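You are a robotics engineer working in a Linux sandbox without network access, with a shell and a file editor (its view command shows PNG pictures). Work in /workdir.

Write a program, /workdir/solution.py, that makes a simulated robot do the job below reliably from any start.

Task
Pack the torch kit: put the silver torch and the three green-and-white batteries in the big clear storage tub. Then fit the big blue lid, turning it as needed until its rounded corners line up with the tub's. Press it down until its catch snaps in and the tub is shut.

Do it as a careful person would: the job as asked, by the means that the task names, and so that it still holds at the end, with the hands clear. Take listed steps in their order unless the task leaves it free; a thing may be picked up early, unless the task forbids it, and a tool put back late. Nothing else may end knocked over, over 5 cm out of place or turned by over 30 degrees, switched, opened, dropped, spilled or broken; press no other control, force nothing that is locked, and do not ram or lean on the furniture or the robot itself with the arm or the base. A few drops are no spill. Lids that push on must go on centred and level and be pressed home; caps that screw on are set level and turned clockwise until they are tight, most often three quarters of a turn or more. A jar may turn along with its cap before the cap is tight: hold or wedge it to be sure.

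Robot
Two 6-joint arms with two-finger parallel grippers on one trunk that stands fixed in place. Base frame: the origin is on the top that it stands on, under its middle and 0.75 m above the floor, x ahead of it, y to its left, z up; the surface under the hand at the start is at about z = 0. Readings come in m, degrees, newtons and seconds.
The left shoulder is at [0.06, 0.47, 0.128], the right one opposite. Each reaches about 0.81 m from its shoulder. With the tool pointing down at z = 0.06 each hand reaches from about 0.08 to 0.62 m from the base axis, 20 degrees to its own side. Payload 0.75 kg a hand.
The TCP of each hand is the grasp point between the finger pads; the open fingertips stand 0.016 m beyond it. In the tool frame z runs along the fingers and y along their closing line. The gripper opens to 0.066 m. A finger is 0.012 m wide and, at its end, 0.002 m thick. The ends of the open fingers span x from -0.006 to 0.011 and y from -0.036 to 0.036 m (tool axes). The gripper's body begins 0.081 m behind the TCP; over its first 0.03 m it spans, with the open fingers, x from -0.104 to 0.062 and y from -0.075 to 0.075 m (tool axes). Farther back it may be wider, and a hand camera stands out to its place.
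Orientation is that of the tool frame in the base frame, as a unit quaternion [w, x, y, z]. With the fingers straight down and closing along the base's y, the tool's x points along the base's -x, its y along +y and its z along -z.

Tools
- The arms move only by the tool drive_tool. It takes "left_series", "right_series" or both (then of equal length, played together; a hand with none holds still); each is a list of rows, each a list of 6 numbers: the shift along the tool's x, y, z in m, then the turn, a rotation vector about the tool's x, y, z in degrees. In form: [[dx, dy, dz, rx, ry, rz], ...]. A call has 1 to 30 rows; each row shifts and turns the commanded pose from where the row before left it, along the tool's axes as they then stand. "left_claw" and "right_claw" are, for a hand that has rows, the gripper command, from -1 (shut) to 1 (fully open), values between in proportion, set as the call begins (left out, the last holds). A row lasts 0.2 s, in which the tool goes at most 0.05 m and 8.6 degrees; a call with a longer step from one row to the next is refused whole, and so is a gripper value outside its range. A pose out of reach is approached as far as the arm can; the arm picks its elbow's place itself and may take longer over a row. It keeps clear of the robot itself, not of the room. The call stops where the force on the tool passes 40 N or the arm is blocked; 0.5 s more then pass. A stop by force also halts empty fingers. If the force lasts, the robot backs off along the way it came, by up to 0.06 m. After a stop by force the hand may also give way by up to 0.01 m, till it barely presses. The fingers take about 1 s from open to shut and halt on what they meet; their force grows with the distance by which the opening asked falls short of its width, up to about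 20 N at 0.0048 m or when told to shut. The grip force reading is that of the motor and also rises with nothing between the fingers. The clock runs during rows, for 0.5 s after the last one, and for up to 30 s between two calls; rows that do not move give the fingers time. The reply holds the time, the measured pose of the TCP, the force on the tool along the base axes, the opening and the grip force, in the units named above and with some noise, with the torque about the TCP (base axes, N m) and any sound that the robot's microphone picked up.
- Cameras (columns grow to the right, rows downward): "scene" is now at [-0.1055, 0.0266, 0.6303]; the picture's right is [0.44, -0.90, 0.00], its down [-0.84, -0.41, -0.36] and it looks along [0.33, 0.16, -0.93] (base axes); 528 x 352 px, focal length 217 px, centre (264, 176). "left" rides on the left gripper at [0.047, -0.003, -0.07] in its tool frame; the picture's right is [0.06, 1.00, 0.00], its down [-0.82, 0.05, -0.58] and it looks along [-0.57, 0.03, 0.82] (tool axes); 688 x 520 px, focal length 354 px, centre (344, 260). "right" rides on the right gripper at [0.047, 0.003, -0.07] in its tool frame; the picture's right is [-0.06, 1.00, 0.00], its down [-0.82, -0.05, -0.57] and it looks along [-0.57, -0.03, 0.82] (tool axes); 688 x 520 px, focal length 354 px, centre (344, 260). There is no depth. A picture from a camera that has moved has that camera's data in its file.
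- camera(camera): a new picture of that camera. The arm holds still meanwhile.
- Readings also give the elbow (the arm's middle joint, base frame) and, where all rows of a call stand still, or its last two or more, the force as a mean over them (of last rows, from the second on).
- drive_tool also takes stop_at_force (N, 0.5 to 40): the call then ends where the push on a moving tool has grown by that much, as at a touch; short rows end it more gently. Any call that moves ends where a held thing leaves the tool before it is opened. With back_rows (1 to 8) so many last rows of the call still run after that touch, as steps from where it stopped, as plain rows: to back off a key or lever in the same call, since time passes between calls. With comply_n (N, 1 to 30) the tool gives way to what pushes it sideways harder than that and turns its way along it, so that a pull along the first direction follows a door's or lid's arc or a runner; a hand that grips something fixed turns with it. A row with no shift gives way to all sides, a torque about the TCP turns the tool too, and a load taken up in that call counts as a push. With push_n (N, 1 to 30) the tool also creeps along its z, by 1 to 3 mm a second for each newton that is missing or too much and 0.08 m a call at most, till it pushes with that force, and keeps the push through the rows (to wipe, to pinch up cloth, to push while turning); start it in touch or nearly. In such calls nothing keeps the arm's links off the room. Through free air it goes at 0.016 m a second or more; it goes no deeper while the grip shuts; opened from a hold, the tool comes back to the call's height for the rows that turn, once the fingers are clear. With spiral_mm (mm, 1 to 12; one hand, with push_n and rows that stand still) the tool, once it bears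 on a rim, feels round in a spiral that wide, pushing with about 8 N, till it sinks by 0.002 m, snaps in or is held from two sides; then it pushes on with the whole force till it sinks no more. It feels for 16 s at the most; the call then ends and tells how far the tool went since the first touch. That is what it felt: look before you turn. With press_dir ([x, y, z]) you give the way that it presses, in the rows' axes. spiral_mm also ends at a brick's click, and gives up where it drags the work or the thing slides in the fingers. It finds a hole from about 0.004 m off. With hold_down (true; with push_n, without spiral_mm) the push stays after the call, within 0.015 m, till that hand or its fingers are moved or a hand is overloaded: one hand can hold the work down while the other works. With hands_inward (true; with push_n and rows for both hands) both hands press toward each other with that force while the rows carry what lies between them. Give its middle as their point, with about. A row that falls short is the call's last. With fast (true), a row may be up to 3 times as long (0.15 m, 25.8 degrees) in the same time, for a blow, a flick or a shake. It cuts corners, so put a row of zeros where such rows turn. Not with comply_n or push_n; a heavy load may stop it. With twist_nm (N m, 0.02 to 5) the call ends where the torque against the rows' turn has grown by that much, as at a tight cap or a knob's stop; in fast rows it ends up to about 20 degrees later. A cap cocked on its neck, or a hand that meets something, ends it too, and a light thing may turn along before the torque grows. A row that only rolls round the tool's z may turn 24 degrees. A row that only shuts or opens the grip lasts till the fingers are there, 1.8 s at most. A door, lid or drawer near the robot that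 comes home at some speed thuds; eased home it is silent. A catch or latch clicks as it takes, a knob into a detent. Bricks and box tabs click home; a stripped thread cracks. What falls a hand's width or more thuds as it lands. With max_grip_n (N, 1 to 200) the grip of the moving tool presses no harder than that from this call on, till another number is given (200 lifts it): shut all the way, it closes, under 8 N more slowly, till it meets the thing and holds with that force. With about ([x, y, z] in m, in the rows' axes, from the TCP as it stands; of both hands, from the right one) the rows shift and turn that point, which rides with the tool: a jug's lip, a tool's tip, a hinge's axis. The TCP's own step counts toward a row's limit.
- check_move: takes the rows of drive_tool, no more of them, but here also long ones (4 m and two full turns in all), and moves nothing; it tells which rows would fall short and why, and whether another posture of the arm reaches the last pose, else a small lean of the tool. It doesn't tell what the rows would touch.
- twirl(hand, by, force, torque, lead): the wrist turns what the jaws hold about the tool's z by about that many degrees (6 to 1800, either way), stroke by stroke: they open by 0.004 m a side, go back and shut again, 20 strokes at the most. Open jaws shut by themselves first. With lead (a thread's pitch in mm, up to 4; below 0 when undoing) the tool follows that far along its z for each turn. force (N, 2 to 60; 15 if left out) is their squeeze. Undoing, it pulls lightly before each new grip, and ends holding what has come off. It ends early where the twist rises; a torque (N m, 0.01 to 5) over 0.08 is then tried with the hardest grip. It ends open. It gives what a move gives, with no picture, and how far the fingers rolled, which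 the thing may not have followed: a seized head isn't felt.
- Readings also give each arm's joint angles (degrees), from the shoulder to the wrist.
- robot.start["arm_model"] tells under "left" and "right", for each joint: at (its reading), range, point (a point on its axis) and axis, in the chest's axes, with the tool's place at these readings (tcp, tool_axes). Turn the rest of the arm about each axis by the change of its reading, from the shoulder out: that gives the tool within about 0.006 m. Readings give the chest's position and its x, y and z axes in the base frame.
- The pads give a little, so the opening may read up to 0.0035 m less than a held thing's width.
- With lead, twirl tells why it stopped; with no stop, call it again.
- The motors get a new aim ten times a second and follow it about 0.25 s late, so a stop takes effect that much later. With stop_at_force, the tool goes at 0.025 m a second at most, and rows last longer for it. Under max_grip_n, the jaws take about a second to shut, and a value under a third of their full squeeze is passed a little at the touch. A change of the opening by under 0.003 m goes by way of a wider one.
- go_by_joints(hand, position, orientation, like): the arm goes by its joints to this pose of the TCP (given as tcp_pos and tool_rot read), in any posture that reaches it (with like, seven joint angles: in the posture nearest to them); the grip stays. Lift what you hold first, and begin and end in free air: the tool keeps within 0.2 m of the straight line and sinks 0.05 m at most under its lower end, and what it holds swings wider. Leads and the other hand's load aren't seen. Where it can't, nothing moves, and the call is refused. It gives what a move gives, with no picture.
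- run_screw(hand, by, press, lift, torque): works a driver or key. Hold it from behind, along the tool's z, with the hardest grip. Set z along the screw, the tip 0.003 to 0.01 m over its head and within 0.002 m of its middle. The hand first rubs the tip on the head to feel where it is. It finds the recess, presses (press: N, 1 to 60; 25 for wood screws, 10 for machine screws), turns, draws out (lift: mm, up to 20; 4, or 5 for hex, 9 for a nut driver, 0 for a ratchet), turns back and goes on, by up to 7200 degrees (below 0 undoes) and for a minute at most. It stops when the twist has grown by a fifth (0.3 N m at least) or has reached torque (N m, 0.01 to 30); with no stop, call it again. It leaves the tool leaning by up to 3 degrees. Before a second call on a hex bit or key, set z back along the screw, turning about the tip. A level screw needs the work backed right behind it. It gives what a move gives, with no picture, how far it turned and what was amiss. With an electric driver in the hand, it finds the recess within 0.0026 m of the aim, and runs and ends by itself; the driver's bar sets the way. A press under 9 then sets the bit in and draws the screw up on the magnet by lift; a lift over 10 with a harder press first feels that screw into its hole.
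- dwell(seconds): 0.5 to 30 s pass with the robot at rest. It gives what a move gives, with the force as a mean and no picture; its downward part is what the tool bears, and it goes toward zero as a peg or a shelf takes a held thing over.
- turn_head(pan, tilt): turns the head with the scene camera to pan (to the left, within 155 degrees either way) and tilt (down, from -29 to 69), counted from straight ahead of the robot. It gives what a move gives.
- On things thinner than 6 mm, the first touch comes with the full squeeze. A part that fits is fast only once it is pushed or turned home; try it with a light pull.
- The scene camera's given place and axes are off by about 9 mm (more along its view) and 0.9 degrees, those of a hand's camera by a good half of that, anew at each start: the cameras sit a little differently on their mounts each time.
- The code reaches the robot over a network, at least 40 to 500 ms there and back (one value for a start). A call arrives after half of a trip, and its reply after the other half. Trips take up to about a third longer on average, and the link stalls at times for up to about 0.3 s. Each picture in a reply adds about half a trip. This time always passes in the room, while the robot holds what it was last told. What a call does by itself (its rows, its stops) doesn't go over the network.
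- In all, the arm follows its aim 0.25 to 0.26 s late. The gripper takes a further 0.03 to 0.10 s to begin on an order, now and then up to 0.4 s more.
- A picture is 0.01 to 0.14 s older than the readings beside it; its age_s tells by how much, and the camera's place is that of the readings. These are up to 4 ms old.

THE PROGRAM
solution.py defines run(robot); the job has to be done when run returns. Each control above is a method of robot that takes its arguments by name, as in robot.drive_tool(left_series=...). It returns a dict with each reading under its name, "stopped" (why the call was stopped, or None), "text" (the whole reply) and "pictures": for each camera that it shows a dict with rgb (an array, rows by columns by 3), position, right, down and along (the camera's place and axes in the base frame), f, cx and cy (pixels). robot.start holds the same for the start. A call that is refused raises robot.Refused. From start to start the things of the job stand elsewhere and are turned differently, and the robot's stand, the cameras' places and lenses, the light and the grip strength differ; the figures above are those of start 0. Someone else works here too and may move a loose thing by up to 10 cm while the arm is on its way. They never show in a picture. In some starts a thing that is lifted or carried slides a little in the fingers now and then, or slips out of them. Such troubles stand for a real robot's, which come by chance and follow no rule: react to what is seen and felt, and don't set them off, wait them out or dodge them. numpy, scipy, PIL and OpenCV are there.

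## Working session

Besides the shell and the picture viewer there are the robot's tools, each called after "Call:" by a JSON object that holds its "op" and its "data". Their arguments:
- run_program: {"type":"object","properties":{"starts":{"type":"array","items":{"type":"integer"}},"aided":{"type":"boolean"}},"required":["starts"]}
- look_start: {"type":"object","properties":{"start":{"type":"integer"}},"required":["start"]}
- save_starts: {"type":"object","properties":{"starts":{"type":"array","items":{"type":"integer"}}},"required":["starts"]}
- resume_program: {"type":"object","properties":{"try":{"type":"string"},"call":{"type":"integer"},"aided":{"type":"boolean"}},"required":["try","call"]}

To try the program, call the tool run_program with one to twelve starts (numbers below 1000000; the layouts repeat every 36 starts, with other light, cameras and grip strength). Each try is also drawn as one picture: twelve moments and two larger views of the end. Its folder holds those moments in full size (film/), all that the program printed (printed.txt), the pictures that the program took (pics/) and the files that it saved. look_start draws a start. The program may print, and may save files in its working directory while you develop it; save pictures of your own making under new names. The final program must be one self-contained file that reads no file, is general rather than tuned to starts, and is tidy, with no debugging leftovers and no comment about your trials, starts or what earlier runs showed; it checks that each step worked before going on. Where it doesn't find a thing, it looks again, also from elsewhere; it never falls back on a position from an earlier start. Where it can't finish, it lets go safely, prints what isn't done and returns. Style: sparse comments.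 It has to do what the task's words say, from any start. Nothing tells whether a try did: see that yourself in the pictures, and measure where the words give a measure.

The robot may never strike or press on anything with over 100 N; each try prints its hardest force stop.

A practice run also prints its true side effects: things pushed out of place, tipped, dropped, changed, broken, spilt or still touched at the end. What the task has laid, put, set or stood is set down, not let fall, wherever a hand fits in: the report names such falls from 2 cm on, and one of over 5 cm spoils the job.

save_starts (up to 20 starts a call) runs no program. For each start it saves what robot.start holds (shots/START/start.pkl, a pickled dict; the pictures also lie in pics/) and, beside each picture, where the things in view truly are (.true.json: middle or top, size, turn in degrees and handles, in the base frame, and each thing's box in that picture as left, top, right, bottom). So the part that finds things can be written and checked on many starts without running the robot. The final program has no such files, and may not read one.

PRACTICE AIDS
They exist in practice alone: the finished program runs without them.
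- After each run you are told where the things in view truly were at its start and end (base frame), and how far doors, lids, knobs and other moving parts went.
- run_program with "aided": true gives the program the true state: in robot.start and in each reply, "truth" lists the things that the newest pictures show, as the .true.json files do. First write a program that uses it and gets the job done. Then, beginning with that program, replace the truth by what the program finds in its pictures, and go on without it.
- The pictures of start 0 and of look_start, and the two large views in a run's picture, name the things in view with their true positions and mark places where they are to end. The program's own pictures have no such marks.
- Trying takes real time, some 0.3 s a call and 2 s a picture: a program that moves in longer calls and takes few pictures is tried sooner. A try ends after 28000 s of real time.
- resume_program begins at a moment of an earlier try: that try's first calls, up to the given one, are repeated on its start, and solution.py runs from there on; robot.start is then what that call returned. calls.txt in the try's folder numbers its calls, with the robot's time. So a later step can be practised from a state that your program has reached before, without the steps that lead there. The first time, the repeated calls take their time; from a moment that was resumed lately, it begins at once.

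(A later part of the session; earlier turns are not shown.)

```bash
cd /workdir; cat src/a_geom.py src/c_room.py
```

```text
"""Packs a torch and three batteries into a clear tub, then fits its lid and presses it shut."""
import re
from collections import Counter
from contextlib import contextmanager
from dataclasses import dataclass, replace
from functools import cache, cached_property, partial
from itertools import product
from typing import Callable

import cv2
import numpy as np
from scipy import ndimage, optimize
from scipy.spatial import cKDTree
from scipy.spatial.distance import cdist
from scipy.spatial.transform import Rotation

rad = np.radians
UP = np.array([0.0, 0.0, 1.0])
DOWN = np.diag([-1.0, 1.0, -1.0])

# Tub and lid are rounded squares; their rings are given as (half width, height).
SQUARENESS = 3.1
TUB_RINGS = ((0.1206, 0.1085), (0.1206, 0.095), (0.0947, 0.0037), (0.0639, 0.0031))
LID_RINGS = ((0.1285, 0.0), (0.1285, 0.005), (0.125, 0.014))
TUB_TOP, TUB_FLOOR = 0.1085, 0.004
LID_SEAT, LID_TOP, LID_PANEL, LID_RIM = 0.100, 0.014, 0.004, 0.120


# ---------------------------------------------------------------- geometry

def turn(axis, angle):
    """Rotation matrices about x, y or z for any array of angles."""
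    angle = np.asarray(angle, float)
    k = "xyz".index(axis)
    i, j = (k + 1) % 3, (k + 2) % 3
    m = np.zeros(angle.shape + (3, 3))
    m[..., k, k] = 1
    m[..., i, i] = m[..., j, j] = np.cos(angle)
    m[..., j, i] = np.sin(angle)
    m[..., i, j] = -np.sin(angle)
    return m


def attitude(yaw, roll=0.0, pitch=0.0):
    """Tool pointing down, turned by yaw, leaned across its jaws by roll and along them by pitch."""
    return turn("z", yaw) @ DOWN @ turn("x", roll) @ turn("y", pitch)


def rotvec(m):
    return Rotation.from_matrix(m).as_rotvec()


def matrix(v):
    return Rotation.from_rotvec(v).as_matrix()


def wrap(angle, period=2 * np.pi):
    return (angle + period / 2) % period - period / 2


def norm(v):
    return np.linalg.norm(v, axis=-1)


def heading(angle):
    return np.stack([np.cos(angle), np.sin(angle), np.zeros_like(angle, float)], -1)


def grid(*values):
    return [g.ravel() for g in np.meshgrid(*values, indexing="ij")]


def to_segment(points, a, b):
    ab = b - a
    t = np.clip(((points - a) * ab).sum(-1) / ((ab * ab).sum(-1) + 1e-12), 0, 1)
    return norm(points - a - t[..., None] * ab)


def ramp(value, low, high):
    return np.clip((value - low) / (high - low), 0, 1)


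def girth(x, y):
    """Half width of the rounded square that passes through a point."""
    return (np.abs(x) ** SQUARENESS + np.abs(y) ** SQUARENESS) ** (1 / SQUARENESS)


def ring(half, z, count=120):
    out = heading((np.arange(count) + 0.5) * 2 * np.pi / count)
    return out * (half / girth(out[:, 0], out[:, 1]))[:, None] + z * UP


def yaw_of(r):
    return np.arctan2(r[..., 1, 0], r[..., 0, 0])


def line(p0, r0, p1, r1, shares):
    """Poses along the straight way between two poses."""
    shares = np.asarray(shares, float)[:, None]
    return p0 + shares * (p1 - p0), r0 @ matrix(shares * rotvec(r0.T @ r1))


class Linkage:
    """Kinematics of one arm. Angles: azimuth, upper arm, elbow, forearm roll, wrist bend, tool roll."""

    def __init__(self, model, chest):
        used = [0, 1, 3, 4, 5, 6]
        points = np.array(model["point"])[used] + chest
        tcp = np.array(model["tcp"]) + chest
        self.shoulder = points[1]
        self.upper = norm(points[2] - points[1])
        self.fore = norm(points[4] - points[2])
        self.hand = norm(tcp - points[4])
        q = self.inverse(tcp, np.array(model["tool_axes"]).T)
        sign = np.sign((self.axes(q) * np.array(model["axis"])[used]).sum(-1))
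        travel = rad(np.array(model["range"])[used] - np.array(model["at"])[used, None])
        ends = q[:, None] + sign[:, None] * travel
        self.low, self.high = ends.min(1) + rad(3), ends.max(1) - rad(3)
        self.low[2], self.low[4] = rad(30), rad(15)

    def joints(self, q):
        plane = turn("z", q[..., 0])
        elbow = self.shoulder + self.upper * (plane @ turn("y", q[..., 1]))[..., 2]
        forearm = plane @ turn("y", q[..., 1] + q[..., 2])
        return elbow, elbow + self.fore * forearm[..., 2], forearm

    def forward(self, q):
        _, wrist, forearm = self.joints(q)
        r = forearm @ turn("z", q[..., 3]) @ turn("y", q[..., 4]) @ turn("z", q[..., 5])
        return wrist + self.hand * r[..., 2], r

    def axes(self, q):
        forearm = self.joints(q)[2]
        bend = forearm @ turn("z", q[3])
        return np.array([UP, forearm[:, 1], forearm[:, 1], forearm[:, 2], bend[:, 1], self.forward(q)[1][:, 2]])

    def inverse(self, p, r):
        w = p - self.hand * r[..., 2] - self.shoulder
        azimuth = np.arctan2(w[..., 1], w[..., 0])
        cos = ((w * w).sum(-1) - self.upper ** 2 - self.fore ** 2) / (2 * self.upper * self.fore)
        elbow = np.arccos(np.clip(cos, -1, 1))
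        upper = np.arctan2(norm(w[..., :2]), w[..., 2]) - np.arctan2(
            self.fore * np.sin(elbow), self.upper + self.fore * np.cos(elbow))
        m = np.swapaxes(turn("z", azimuth) @ turn("y", upper + elbow), -1, -2) @ r
        return np.stack([azimuth, upper, elbow, np.arctan2(m[..., 1, 2], m[..., 0, 2]),
                         np.arccos(np.clip(m[..., 2, 2], -1, 1)), np.arctan2(m[..., 2, 1], -m[..., 2, 0])], -1)

    def links(self, q):
        """Points along the outer half of the upper arm and along the forearm."""
        elbow, wrist, _ = (part[:, None] for part in self.joints(q))
        shares = np.arange(0, 1, 0.2)[:, None]
        return np.concatenate([elbow + (self.shoulder - elbow) * shares[1:3], elbow + (wrist - elbow) * shares], 1)

    def stretch(self, q):
        """How far the wrist stands ahead of the first axis."""
        return self.upper * np.sin(q[..., 1]) + self.fore * np.sin(q[..., 1] + q[..., 2])

    def spare(self, q):
        """The angle left to the nearest limit."""
        return np.minimum(np.minimum(q - self.low, self.high - q).min(-1), (self.stretch(q) - 0.07) / self.fore)


# ---------------------------------------------------------------- free space

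# Spheres (x, y, z, radius) in the tool frame: half of one finger when shut, the hand's body, the wrist.
FINGER = np.array([(0.004, 0.002, 0.013, 0.003), (0.006, 0.004, 0.004, 0.004), (0.008, 0.006, -0.008, 0.006),
                   (0.010, 0.008, -0.022, 0.008), (0.012, 0.010, -0.038, 0.011), (0.014, 0.013, -0.056, 0.014),
                   (0.009, 0.013, -0.074, 0.013)])
PALM = np.array([(x, y, -0.095, 0.018) for x in (-0.014, 0.01) for y in np.linspace(-0.063, 0.063, 5)]
                + [(x, y, z, r) for x, z, r in ((-0.068, -0.135, 0.021), (-0.097, -0.124, 0.025))
                   for y in (-0.008, 0.008)] + [(0.051, 0, -0.092, 0.014), (0.03, 0, -0.095, 0.012)])
WRIST = np.array([(-0.01, 0, -0.128, 0.036), (0, 0, -0.17, 0.036), (0, 0, -0.2, 0.042)])
POLE = np.array([(-0.17 * z, 0, z, 0.04) for z in np.arange(0.04, 0.7, 0.04)] + [(0, 0, 0, 0.06)])
# An arm's base, and the wider spheres that the robot keeps its hand out of.
BASE = np.array([(0.042, y, 0.055, 0.057) for y in (-0.028, 0.028)] + [(-0.09, 0, 0.03, 0.057)]
                + [(-0.021, y, 0.058, 0.058) for y in (-0.041, 0.041)] + [(0, 0, 0.125, 0.057)])
KEEP_OUT = BASE[:-1] + [0, 0, 0, 0.015]
TIP, OPEN, EMPTY, LINK, UNSURVEYED = 0.016, 0.066, 0.007, 0.035, 0.64
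# Comfortable gaps to the joint limits, the arm, its base, the table, the wall, the tub, the robot and loose things.
COMFORT = np.array([0.022, 0.022, 0.016, 0.022, 0.022, 0.016, 0.022, 0.014])
JOINT_SCALE, LEVEL_SCALE = np.array([0.35, 0.35, 0.3, 0.15, 0.18, 0.1]), np.array([1, 1, 1, 0.2])


def finger_spheres(opening):
    half = FINGER + [0, opening / 2, 0, 0]
    return np.vstack([half * [a, b, 1, 1] for a in (-1, 1) for b in (-1, 1)])


def thing_spheres(thing):
    kind = thing.kind
    if kind is LID:
        points, radii = np.vstack([ring(LID_RIM, 0.007, 48), ring(0.06, 0.007, 12)]), np.full(60, 0.008)
    else:
        u = np.linspace(-1, 1, 11 if kind is TORCH else 5) * (kind.half_length - 0.7 * kind.half_width)
        points, radii = np.outer(u, [1, 0, 0]), torch_radius(u) if kind is TORCH else np.full(5, kind.half_width)
    return np.column_stack([points @ thing.r.T + thing.p, radii])


def carried(spheres, p, r):
    """Centres of spheres that ride on each of many tool poses."""
    return p[:, None] + np.swapaxes(r @ spheres[:, :3].T, 1, 2)


def slab(across, above):
    return np.hypot(np.maximum(across, 0), np.maximum(above, 0)) + np.minimum(np.maximum(across, above), 0)


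def to_spheres(points, spheres):
    spheres = np.vstack([(0, 0, 9, 0), *spheres])
    return (cdist(points.reshape(-1, 3), spheres[:, :3]) - spheres[:, 3]).min(1).reshape(points.shape[:-1])


def to_tub(points, tub):
    local = (points - tub.p) @ tub.r
    half, z = girth(local[..., 0], local[..., 1]), local[..., 2]
    side = to_segment(np.stack([half, z], -1), np.array(TUB_RINGS[2]), np.array([0.115, 0.094]))
    return np.minimum(side - 0.001, slab(np.abs(half - 0.117) - 0.004, np.abs(z - 0.102) - 0.0065))


def to_lid(points, lid):
    local = (points - lid.p) @ lid.r
    return slab(girth(local[..., 0], local[..., 1]) - LID_RINGS[0][0], np.abs(local[..., 2] - 0.007) - 0.007)


class Room:
    """What stands where, and how far an arm would be from it."""

    def __init__(self):
        self.wall, self.level, self.tub, self.lid = np.inf, 0.0, None, None
        self.things, self.clutter, self.arms = [], [], []

    def put(self, thing):
        if thing.kind is LID:
            self.lid = thing
        else:
            self.things.append(lying(thing))

    def forget(self, thing):
        self.things = [other for other in self.things if other is not thing]
        if thing is self.lid:
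            self.lid = None

    @contextmanager
    def expecting(self, spheres):
        clutter, self.clutter = self.clutter, self.clutter + list(spheres)
        try:
            yield
        finally:
            self.clutter = clutter

    def distances(self, points, arm, ignore=()):
        """Distances from points to the wall, the tub, the robot and the loose things."""
        x, y, z = np.moveaxis(points, -1, 0)
        robot = to_spheres(points, [POLE] + [each.base for each in self.arms]
                           + [other.spheres() for other in self.arms if other is not arm])
        loose = to_spheres(points, self.clutter + [thing_spheres(t) for t in self.things if t not in ignore])
        loose = np.minimum(loose, slab(UNSURVEYED - np.abs(y) + np.maximum(z - 0.04, 0), z - 0.15))
        if self.lid and self.lid not in ignore:
            loose = np.minimum(loose, to_lid(points, self.lid))
        tub = to_tub(points, self.tub) if self.tub and self.tub not in ignore else np.ones_like(x)
        return np.stack([self.wall - x, tub, robot, loose], -1)

    def gaps(self, arm, q, opening, load=None, ignore=(), on_table=False):
        """The least gap to each kind of obstacle, for each of many postures."""
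        linkage = arm.linkage
        p, r = linkage.forward(q)
        low = np.vstack([finger_spheres(opening)] + ([thing_spheres(load)] if load else []))
        hand = np.vstack([low, PALM, WRIST])
        centres = np.concatenate([carried(hand, p, r), linkage.links(q)], 1)
        radii = np.pad(hand[:, 3], (0, centres.shape[1] - len(hand)), constant_values=LINK)
        elbow, wrist, _ = (part[:, None] for part in linkage.joints(q))
        body = slice(0, len(low) + len(PALM))
        own = np.minimum(to_segment(centres[:, body], linkage.shoulder, elbow),
                         to_segment(centres[:, body], elbow, wrist)) - radii[body] - LINK
        read, bare = q - arm.eye.error[:6], np.vstack([finger_spheres(opening), PALM])
        base = to_spheres(carried(bare, *linkage.forward(read)) - linkage.shoulder * [1, 1, 0], [KEEP_OUT]) - bare[:, 3]
        table = (centres[..., 2] - radii - self.level)[:, len(low) if on_table else 0:]
        others = self.distances(centres, arm, ignore) - radii[:, None]
        return np.column_stack([0.02 + 0.4 * linkage.spare(read), own.min(1), base.min(1), table.min(1), others.min(1)])


def route(start, goal, gaps, scale, margin, rng):
    """Waypoints that keep a margin; near an end that lacks it, the margin need only grow with the distance."""
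    ends = np.array([start, goal])
    least = gaps(ends) - 0.002

    def free(states):
        grown = least + 0.08 * cdist(states * scale, ends * scale)[..., None]
        return (gaps(states) > np.minimum(grown.min(1), margin)).all(-1)

    def joined(a, b):
        states = np.linspace(a, b, int(norm((b - a) * scale) / 0.01) + 3)
        return free(states[1::5]).all() and free(states).all()

    if joined(start, goal):
        return [goal]
    for count in (250, 1000):
        spread = rng.uniform(0.01, 0.13, (count, 1)) * rng.normal(size=(count, len(scale))) / scale
        nodes = start + rng.uniform(-0.1, 1.1, (count, 1)).clip(0, 1) * (goal - start) + spread
        nodes = nodes[free(nodes)]
        out, back = (nodes[np.array([joined(end, node) for node in nodes], bool)] for end in ends)
        length = (norm((out - start) * scale)[:, None] + 1.3 * cdist(out * scale, back * scale)
                  + norm((back - goal) * scale))
        pairs = np.column_stack(np.unravel_index(np.argsort(length, None), length.shape))
        direct = [(i, j) for i, j in pairs if (out[i] == back[j]).all()][:1]
        for i, j in [*pairs[:count // 5], *direct, *rng.permutation(pairs)[:count // 5]]:
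            if joined(out[i], back[j]):
                return [out[i], back[j], goal]
    return None
```

```bash
cd /workdir; cat src/b_vision.py
```

```text
# ---------------------------------------------------------------- vision

class Eye:
    """A camera and its errors: six joint offsets of the arm that bears it, then the mount's shift and turn."""

    def __init__(self, name, start, linkage=None):
        self.name, self.linkage = name, linkage
        self.error = np.zeros(12)
        self.spread = np.repeat([rad(2.0), 0.012, rad(1.0)], [6, 3, 3])
        if linkage:
            self.spread = np.repeat([rad(0.7), rad(2.0), 0.004, 0.008, rad(0.5)], [3, 3, 2, 1, 3])
            p, r = tool_pose(start, name)
            position, axes = camera_pose(start["pictures"][name])
            self.mount = r.T @ (position - p), r.T @ axes

    def true_pose(self, position, axes, error):
        if self.linkage:
            r = axes @ self.mount[1].T
            p = position - r @ self.mount[0]
            p, r = self.linkage.forward(self.linkage.inverse(p, r) + error[:6])
            position, axes = p + r @ self.mount[0], r @ self.mount[1]
        return position + axes @ error[6:9], axes @ matrix(error[9:])


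def tool_pose(reply, hand):
    w, x, y, z = reply[hand + "_tool_rot"]
    return np.array(reply[hand + "_tcp_pos"]), Rotation.from_quat([x, y, z, w]).as_matrix()


def camera_pose(data):
    return np.array(data["position"]), matrix(rotvec(np.array([data["right"], data["down"], data["along"]]).T))


class Picture:
    def __init__(self, eye, data):
        self.eye, self.read = eye, camera_pose(data)
        self.f, self.centre = data["f"], np.array([data["cx"], data["cy"]]) - 0.5
        rgb = cv2.GaussianBlur(np.asarray(data["rgb"], np.float32), (0, 0), 0.7)
        wood = (rgb[..., 2] < 0.5 * rgb[..., 1]) & (rgb[..., 0] > rgb[..., 1])
        if wood.mean() > 0.05:
            red, green, _ = np.median(rgb[wood], axis=0)
            rgb = rgb * np.clip([95 / red, 68 / green, 68 / green], 0.6, 1.6).astype(np.float32)
        self.rgb = rgb
        self.r, self.g, self.b = cv2.split(rgb + 1)
        self.place()

    def place(self):
        self.position, self.axes = self.eye.true_pose(*self.read, self.eye.error)

    def project(self, points):
        local = (points - self.position) @ self.axes
        return self.f * local[..., :2] / np.maximum(local[..., 2:], 1e-3) + self.centre

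    def sample(self, image, pixels):
        pixels = np.clip(pixels, -9, 9999).astype(np.float32)
        return cv2.remap(image, pixels[..., 0], pixels[..., 1], cv2.INTER_LINEAR)

    def flatten(self, feature, xs, ys, z):
        """A feature map seen from above, on the plane at height z; indexed by x, then y."""
        x, y = np.meshgrid(xs, ys, indexing="ij")
        return self.sample(getattr(self, feature), self.project(np.stack([x, y, np.full_like(x, z)], -1)))

    @cached_property
    def wood(self):
        return ramp(self.b / self.g, 0.7, 0.5) * ramp(self.r / self.g, 1.1, 1.25) * (1 - self.orange)

    @cached_property
    def orange(self):
        return ramp(self.r / (self.g + 3), 1.52, 1.66) * ramp(self.r, 35, 50)

    @cached_property
    def green(self):
        return ramp((self.g - np.maximum(self.r, self.b)) / (self.g + 15), 0.02, 0.18)

    @cached_property
    def white(self):
        return ramp(np.minimum(self.r, self.b), 45, 125)

    @cached_property
    def silver(self):
        return ramp(self.b / self.r, 0.5, 1.1) * ramp(self.r, 35, 60)

    @cached_property
    def blue(self):
        return ramp((self.b - self.r) / (self.r + self.g + self.b + 20), 0.2, 0.36) * ramp(self.b / self.g, 1.1, 1.35)

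    @cached_property
    def ridge(self):
        return ramp(self.brighter(2 * round(self.f / 90) + 1), 3, 25)

    @cached_property
    def gleam(self):
        return ramp(self.brighter(int(self.f / 6)), 5, 50)

    def brighter(self, size):
        return cv2.morphologyEx(self.b, cv2.MORPH_TOPHAT, np.ones((size, size), np.uint8))


def contrast(distance, band, surround=1.0, side=True):
    """Weights that favour the inside of an outline (distance below 0) and disfavour a band around it."""
    inside = ramp(distance, 0.001, -0.001)
    around = (1 - inside) * ramp(distance, band + 0.001, band - 0.001) * side
    return inside / inside.sum() - surround * around / around.sum()


def tub_pattern(u, v):
    rim, _, floor, inner = (np.abs(girth(u, v) - half) for half, _ in TUB_RINGS)
    return [("ridge", 0.102, contrast(rim - 0.005, 0.012, 0.5)),
            ("ridge", 0.0035, contrast(np.minimum(floor, inner) - 0.004, 0.01, 0.5))]


def lid_pattern(u, v):
    return [("blue", 0.007, contrast(girth(u, v) - LID_RINGS[0][0], 0.025))]


def torch_radius(u):
    return np.interp(u, [0.022, 0.047], [0.0147, 0.022])


def torch_pattern(u, v, feature="silver"):
    distance = np.maximum(np.abs(v) - torch_radius(u), np.abs(u) - 0.084)
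    return [(feature, 0.019, contrast(distance, 0.012, side=side)) for side in (v > 0, v < 0)]


def battery_pattern(u, v):
    def part(middle, half):
        return contrast(np.maximum(np.abs(v) - 0.0072, np.abs(u - middle) - half), 0.005, 0.7)
    return [("green", 0.007, part(0.0135, 0.011)), ("white", 0.007, part(-0.0115, 0.014))]


def rim_points(picture, p, r, reach):
    """Points of the tub's rings, and where the picture shows the bright line of each."""
    model = np.array([ring(*size) for size in TUB_RINGS]) @ r.T + p
    pixels = picture.project(model)
    normals = outward(pixels)
    lines = picture.project(np.array([ring(*size, 500) for size in TUB_RINGS]) @ r.T + p)
    apart = np.array([cKDTree(np.delete(lines, k, 0).reshape(-1, 2)).query(pixels[k])[0] for k in range(4)])
    model, pixels, normals = (a[apart > picture.f / 65] for a in (model, pixels, normals))
    steps, colours = profiles(picture, pixels, normals, reach)
    light = colours[..., 2]
    middle, before, after = light[:, 12:-12], light[:, :-24], light[:, 24:]
    strength = 2 * middle - light[:, 2:-22] - light[:, 22:-2] - 6 * (steps / reach) ** 2
    seen = (middle - np.maximum(before, after) > 3) & (colours[:, 12:-12, 0] > 0.55 * middle)
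    return strongest(model, pixels, normals, steps, strength, seen & (np.minimum(before, after) > 5))


def outline_points(picture, p, r, reach):
    """Points of the lid's silhouette, and where the blue ends in the picture."""
    model = np.array([ring(*size) for size in LID_RINGS]) @ r.T + p
    pixels = picture.project(model)
    normals = outward(pixels)[1]
    outer = (pixels * normals).sum(-1).argmax(0), np.arange(len(normals))
    steps, colours = profiles(picture, pixels[outer], normals, reach)
    blue = (colours[..., 2] - colours[..., 0]) / (colours.sum(-1) + 20)
    edge = (colours[..., 2] - 2.6 * colours[..., 0]) / (colours[..., 2] + 2.6 * colours[..., 0] + 250)
    seen = (blue[:, :-24] > 0.28) & (blue[:, :-24] - blue[:, 24:] > 0.17) & (colours[:, 24:].sum(-1) > 75)
    return strongest(model[outer], pixels[outer], normals, steps, (edge[:, 9:-15] - edge[:, 15:-9]) * seen, seen)


def outward(pixels):
    along = np.roll(pixels, -1, -2) - np.roll(pixels, 1, -2)
    normals = along[..., ::-1] * [1, -1] / (norm(along)[..., None] + 1e-9)
    return normals * np.sign((normals * (pixels - pixels.mean(-2, keepdims=True))).sum())


def profiles(picture, pixels, normals, reach):
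    steps = np.arange(-reach - 3, reach + 3.01, 0.25)
    across = pixels[:, None] + steps[:, None] * normals[:, None]
    along = normals[:, None, ::-1] * [1, -1]
    if not len(pixels):
        return steps[12:-12], np.zeros((0, len(steps), 3))
    colours = np.mean([picture.sample(picture.rgb, across + k * along) for k in (-1.5, 0, 1.5)], 0)
    return steps[12:-12], ndimage.gaussian_filter1d(colours, 1.5, axis=1)


def strongest(model, pixels, normals, steps, strength, seen):
    best = strength.argmax(1)
    keep = seen[np.arange(len(best)), best] & (best > 0) & (best < len(steps) - 1)
    return model[keep], (pixels + steps[best, None] * normals)[keep], normals[keep]


@dataclass(frozen=True)
class Kind:
    name: str
    pattern: Callable
    half_length: float
    period: float
    step: float
    least_score: float
    edges: Callable = None
    half_width: float = 0.0
    height: float = 0.0
    mark: float = 0.0


TUB = Kind("tub", tub_pattern, 0.14, np.pi / 2, 0.004, 0.2, rim_points)
LID = Kind("lid", lid_pattern, 0.15, np.pi / 2, 0.005, 0.5, outline_points)
TORCH = Kind("torch", torch_pattern, 0.084, 2 * np.pi, 0.002, 0.5, half_width=0.0147, height=0.018)
BATTERY = Kind("battery", battery_pattern, 0.025, 2 * np.pi, 0.001, 0.3, half_width=0.007, height=0.007, mark=0.0135)
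SEEN_IN_TUB = {TORCH: replace(TORCH, pattern=partial(torch_pattern, feature="gleam"), least_score=0.28),
               BATTERY: replace(BATTERY, least_score=0.4)}


@dataclass(eq=False)
class Thing:
    kind: Kind
    p: np.ndarray
    r: np.ndarray
    score: float = 0.0
    information: np.ndarray = None


def relative(thing, p, r):
    return replace(thing, p=r.T @ (thing.p - p), r=r.T @ thing.r)


def absolute(thing, p, r):
    return replace(thing, p=p + r @ thing.p, r=r @ thing.r)


def lying(thing):
    return Thing(thing.kind, np.array([*thing.p[:2], thing.kind.height]), turn("z", yaw_of(thing.r)), thing.score)


def search(picture, kind, low, high, coarse=1, lift=0.0, strict=1.0):
    """All places between two corners where a kind of thing seems to lie, the likeliest first."""
    step = kind.step * coarse
    pad = int((1.15 * kind.half_length + 0.012) / step)
    xs, ys = (np.arange(a - pad * step, b + pad * step, step) for a, b in zip(low[:2], high[:2]))
    u, v = np.mgrid[-pad:pad + 1, -pad:pad + 1] * step
    maps = [picture.flatten(feature, xs, ys, z + lift) for feature, z, _ in kind.pattern(u, v)]
    yaws = np.arange(0, kind.period - 1e-6, rad(6 * coarse))
    scores = np.ones((len(yaws), len(xs), len(ys)), np.float32)
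    for score, c, s in zip(scores, np.cos(yaws), np.sin(yaws)):
        for flat, (_, _, weights) in zip(maps, kind.pattern(c * u + s * v, c * v - s * u)):
            score *= np.maximum(cv2.filter2D(flat, -1, weights.astype(np.float32)), 0) ** (1 / len(maps))
    scores = scores[:, pad:-pad, pad:-pad]
    best = scores.max(0)
    peaks = np.argwhere((best == ndimage.maximum_filter(best, 9)) & (best > strict * kind.least_score))
    found = []
    for i, j in sorted(peaks, key=lambda at: -best[tuple(at)])[:12]:
        k = scores[:, i, j].argmax()
        a, b, c = scores[np.arange(k - 1, k + 2) % len(yaws), i, j]
        yaw = yaws[k] + yaws[1] * (a - c) / (2 * (a - 2 * b + c) - 1e-9)
        found.append(Thing(kind, np.array([xs[i + pad], ys[j + pad], kind.height + lift]), turn("z", yaw), float(b)))
    return distinct(found)


def distinct(things):
    """Drops the weaker of two finds whose middles or marks coincide."""
    kept = []
    for thing in sorted(things, key=lambda thing: -thing.score):
        if all(norm(thing.p - other.p + u * (thing.r - other.r)[:, 0]) > 0.45 * thing.kind.half_length
               for other in kept for u in (0, thing.kind.mark)):
            kept.append(thing)
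    return kept


def agreement(picture, thing):
    """How well the part of a thing that is in view matches where it is believed to lie."""
    u, v = np.mgrid[-0.1:0.1:0.001, -0.04:0.04:0.001]
    scores = []
    for feature, z, weights in thing.kind.pattern(u, v):
        pixels = picture.project(np.stack([u, v, np.full_like(u, z - thing.kind.height)], -1) @ thing.r.T + thing.p)
        seen = ((pixels > 0) & (pixels < picture.rgb.shape[1::-1])).all(-1)
        values = picture.sample(getattr(picture, feature), pixels)
        inside, around = (np.average(values, weights=seen * np.maximum(w, 0) + 1e-12) for w in (weights, -weights))
        scores.append(inside - around)
    return min(scores)


def fit(thing, pictures, shift, tilt, reaches=(8, 5, 3, 2, 2), upright=False):
    """Refines the pose of the tub or lid on its edges; the score is the number of edge points that agree."""
    spread = np.repeat([shift, tilt], 3) * ([1, 1, 1e-3, 1e-3, 1e-3, 1] if upright else 1)
    p, r = thing.p, thing.r
    for reach in reaches:
        matches = [thing.kind.edges(picture, p, r, reach) for picture in pictures]
        models = [(points - p) @ r for points, _, _ in matches]
        for _ in range(3):
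            misses, slopes = [], []
            for picture, model, (_, pixels, normals) in zip(pictures, models, matches):
                arms = model @ r.T
                seen = picture.project(p + arms)
                depth = (p + arms - picture.position) @ picture.axes[:, 2]
                lean = (normals * (seen - picture.centre)).sum(-1) / picture.f
                slope = np.column_stack([normals, -lean]) @ picture.axes.T * (picture.f / depth)[:, None]
                misses.append((normals * (seen - pixels)).sum(-1))
                slopes.append(np.hstack([slope, np.cross(arms, slope)]))
            miss, slope = np.concatenate(misses), np.vstack(slopes)
            weight = 1 / (1 + (miss / (0.25 * reach)) ** 2) / (0.3 * reach) ** 2
            information = slope.T @ (weight[:, None] * slope)
            strayed = np.concatenate([p - thing.p, rotvec(r @ thing.r.T)])
            change = -np.linalg.solve(information + np.diag(spread ** -2.0),
                                      slope.T @ (weight * miss) + strayed / spread ** 2)
            p, r = p + change[:3], matrix(change[3:]) @ r
    return Thing(thing.kind, p, r, float((np.abs(miss) < 0.7).sum()), information)


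def sight_tub(picture, guess, rng):
    """The tub's pose as one picture shows it, errors of the camera included. Its rings are easily mixed up."""
    starts = [guess] + search(picture, TUB, guess.p - 0.12, guess.p + 0.12, strict=0.4)[:2]
    best = max((fit(start, [picture], 0.02, rad(5), (10, 7, 5, 3, 2)) for start in starts), key=lambda t: t.score)
    for k in range(18):
        start, lean = best if k % 2 else starts[:2][-1], matrix(rng.normal(0, rad(3.5), 3))
        start = Thing(TUB, start.p + 0.05 * (UP - lean @ UP) + rng.normal(0, 0.005, 3), lean @ start.r)
        best = max(best, fit(start, [picture], 0.02, rad(5), (7, 5, 3, 2)), key=lambda t: t.score)
    return fit(best, [picture], 0.02, rad(5), (3, 2, 2))


@dataclass
class Sighting:
    picture: Picture
    seen: Thing
    landmark: Thing

    @property
    def sound(self):
        return self.seen.kind is not TUB or self.seen.score > 0.42 * self.picture.f


def calibrate(sightings):
    """Finds the errors of cameras and arms, and the places of the landmarks, that make all sightings agree."""
    eyes = list(dict.fromkeys(each.picture.eye for each in sightings))
    marks = list(dict.fromkeys(each.landmark for each in sightings))
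    spread, count = np.concatenate([eye.spread for eye in eyes] + [np.ones(3 * len(marks))]), 12 * len(eyes)
    first = np.concatenate([eye.error for eye in eyes] + [[*mark.p[:2], yaw_of(mark.r)] for mark in marks]) / spread
    noise = np.diag(np.repeat([0.0012, rad(0.3)], 3) ** 2)
    local = [relative(each.seen, each.picture.position, each.picture.axes) for each in sightings]
    whiten = [np.linalg.inv(np.linalg.cholesky(4 * np.linalg.inv(each.seen.information + np.eye(6)) + noise))
              for each in sightings]

    @cache
    def seen_with(index, error):
        picture = sightings[index].picture
        return absolute(local[index], *picture.eye.true_pose(*picture.read, np.array(error)))

    def unpack(scaled):
        x = scaled * spread
        return dict(zip(eyes, x[:count].reshape(-1, 12))), dict(zip(marks, x[count:].reshape(-1, 3)))

    def misses(scaled):
        errors, places = unpack(scaled)
        out = [scaled[:count], (scaled - first)[count:]]
        for index, (each, weights) in enumerate(zip(sightings, whiten)):
            seen, (x, y, yaw) = seen_with(index, tuple(errors[each.picture.eye])), places[each.landmark]
            miss = weights @ [*seen.p - [x, y, seen.kind.height], -seen.r[1, 2], seen.r[0, 2],
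                              wrap(yaw_of(seen.r) - yaw, seen.kind.period)]
            out.append(each.sound * miss / (1 + miss @ miss / 9) ** 0.3)
        return np.concatenate(out)

    errors, places = unpack(optimize.least_squares(misses, first, x_scale="jac", ftol=1e-5).x)
    for eye, error in errors.items():
        eye.error = error
    for mark, (x, y, yaw) in places.items():
        mark.p, mark.r = np.array([x, y, mark.kind.height]), turn("z", yaw)
    for each, seen in zip(sightings, local):
        each.picture.place()
        each.seen = absolute(seen, each.picture.position, each.picture.axes)


def sight(guess, pictures, upright=True):
    """The tub or lid near where it was, or wherever it has been moved to from there."""
    kind, starts = guess.kind, [guess]
    for picture in pictures:
        starts += search(picture, kind, guess.p - 0.13, guess.p + 0.13, lift=guess.p[2])[:1]
    fits = [fit(start, pictures, 0.01, rad(3), (12, 8, 5, 3, 2, 2), upright) for start in starts]
    return max(fits, key=lambda thing: thing.score)


def tumbled(guesses, pictures, rng):
    """The lid near one of some guesses, however it is tilted."""
    def refined(start):
        return fit(start, pictures, 0.04, rad(20), (16, 12, 8, 5, 3, 2, 2))

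    best = max(map(refined, guesses), key=lambda lid: lid.score)
    for k in range(40):
        start = best if k % 2 else guesses[k // 2 % len(guesses)]
        start = Thing(LID, start.p + rng.normal(0, 0.008, 3), matrix(rng.normal(0, rad(16), 3)) @ start.r)
        best = max(best, refined(start), key=lambda lid: lid.score)
    return best


def spot(picture, kind, centre, reach, lift=0.0):
    """Torches or batteries near a point."""
    found = []
    for rough in search(picture, kind, centre - reach, centre + reach, 2, lift, 0.8):
        found += search(picture, kind, rough.p - 8 * kind.step, rough.p + 8 * kind.step, 1, lift)[:1]
    return distinct([on_axis(thing, picture) if kind.mark else thing for thing in found])


def on_axis(battery, picture):
    """The colours of a battery are seen on its upper side, which stands above its axis."""
    along, across, down = (battery.p - picture.position) @ battery.r
    slant = np.clip([along / np.hypot(across, down), across / -down, 0], -1.5, 1.5)
    return replace(battery, p=battery.p - battery.r @ (slant * [0.0066, 0.0029, 0]))


def wall_in(pictures):
    """The wall stands a little behind the far edge of the wood."""
    xs, ys = np.arange(0.7, 0.2, -0.002), np.arange(-0.55, 0.55, 0.01)
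    wood = ndimage.binary_opening(np.max([p.flatten("wood", xs, ys, 0) for p in pictures], 0) > 0.5, np.ones((5, 2)))
    return np.percentile(xs[wood.argmax(0)][wood.any(0)], 70) + 0.027 if wood.any() else None


def clutter_in(picture, wall):
    """Spheres around things that are partly orange. A long streak on the table's plane is something tall."""
    xs, ys = np.arange(-0.1, 0.7, 0.003), np.arange(-0.9, 0.9, 0.003)
    cells = np.stack(np.meshgrid(xs, ys, indexing="ij"), -1)
    orange, white = (picture.flatten(feature, xs, ys, 0.01) > 0.5 for feature in ("orange", "white"))
    labels, count = ndimage.label(ndimage.binary_opening(orange))
    clutter = []
    for blob in (labels == label for label in range(1, count + 1)):
        away = norm(cells[blob] - picture.position[:2])
        foot = cells[blob][away < away.min() + 0.05].mean(0)
        if blob.sum() < 25 or foot[0] > wall or abs(foot[1]) > 0.68:
            continue
        if blob.sum() > 300:
            clutter.append(np.array([[*foot, z, 0.045 + 0.02 * (z > 0.15)] for z in (0.03, 0.08, 0.13, 0.18)]))
        else:
            joined = ndimage.binary_dilation(blob | white, iterations=2) & (norm(cells - foot) < 0.05)
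            blob = ndimage.binary_propagation(blob, mask=joined) & (blob | white)
            clutter.append(np.array([[*cell, 0.004, 0.009] for cell in [foot, *cells[::3, ::3][blob[::3, ::3]]]]))
    return clutter
```

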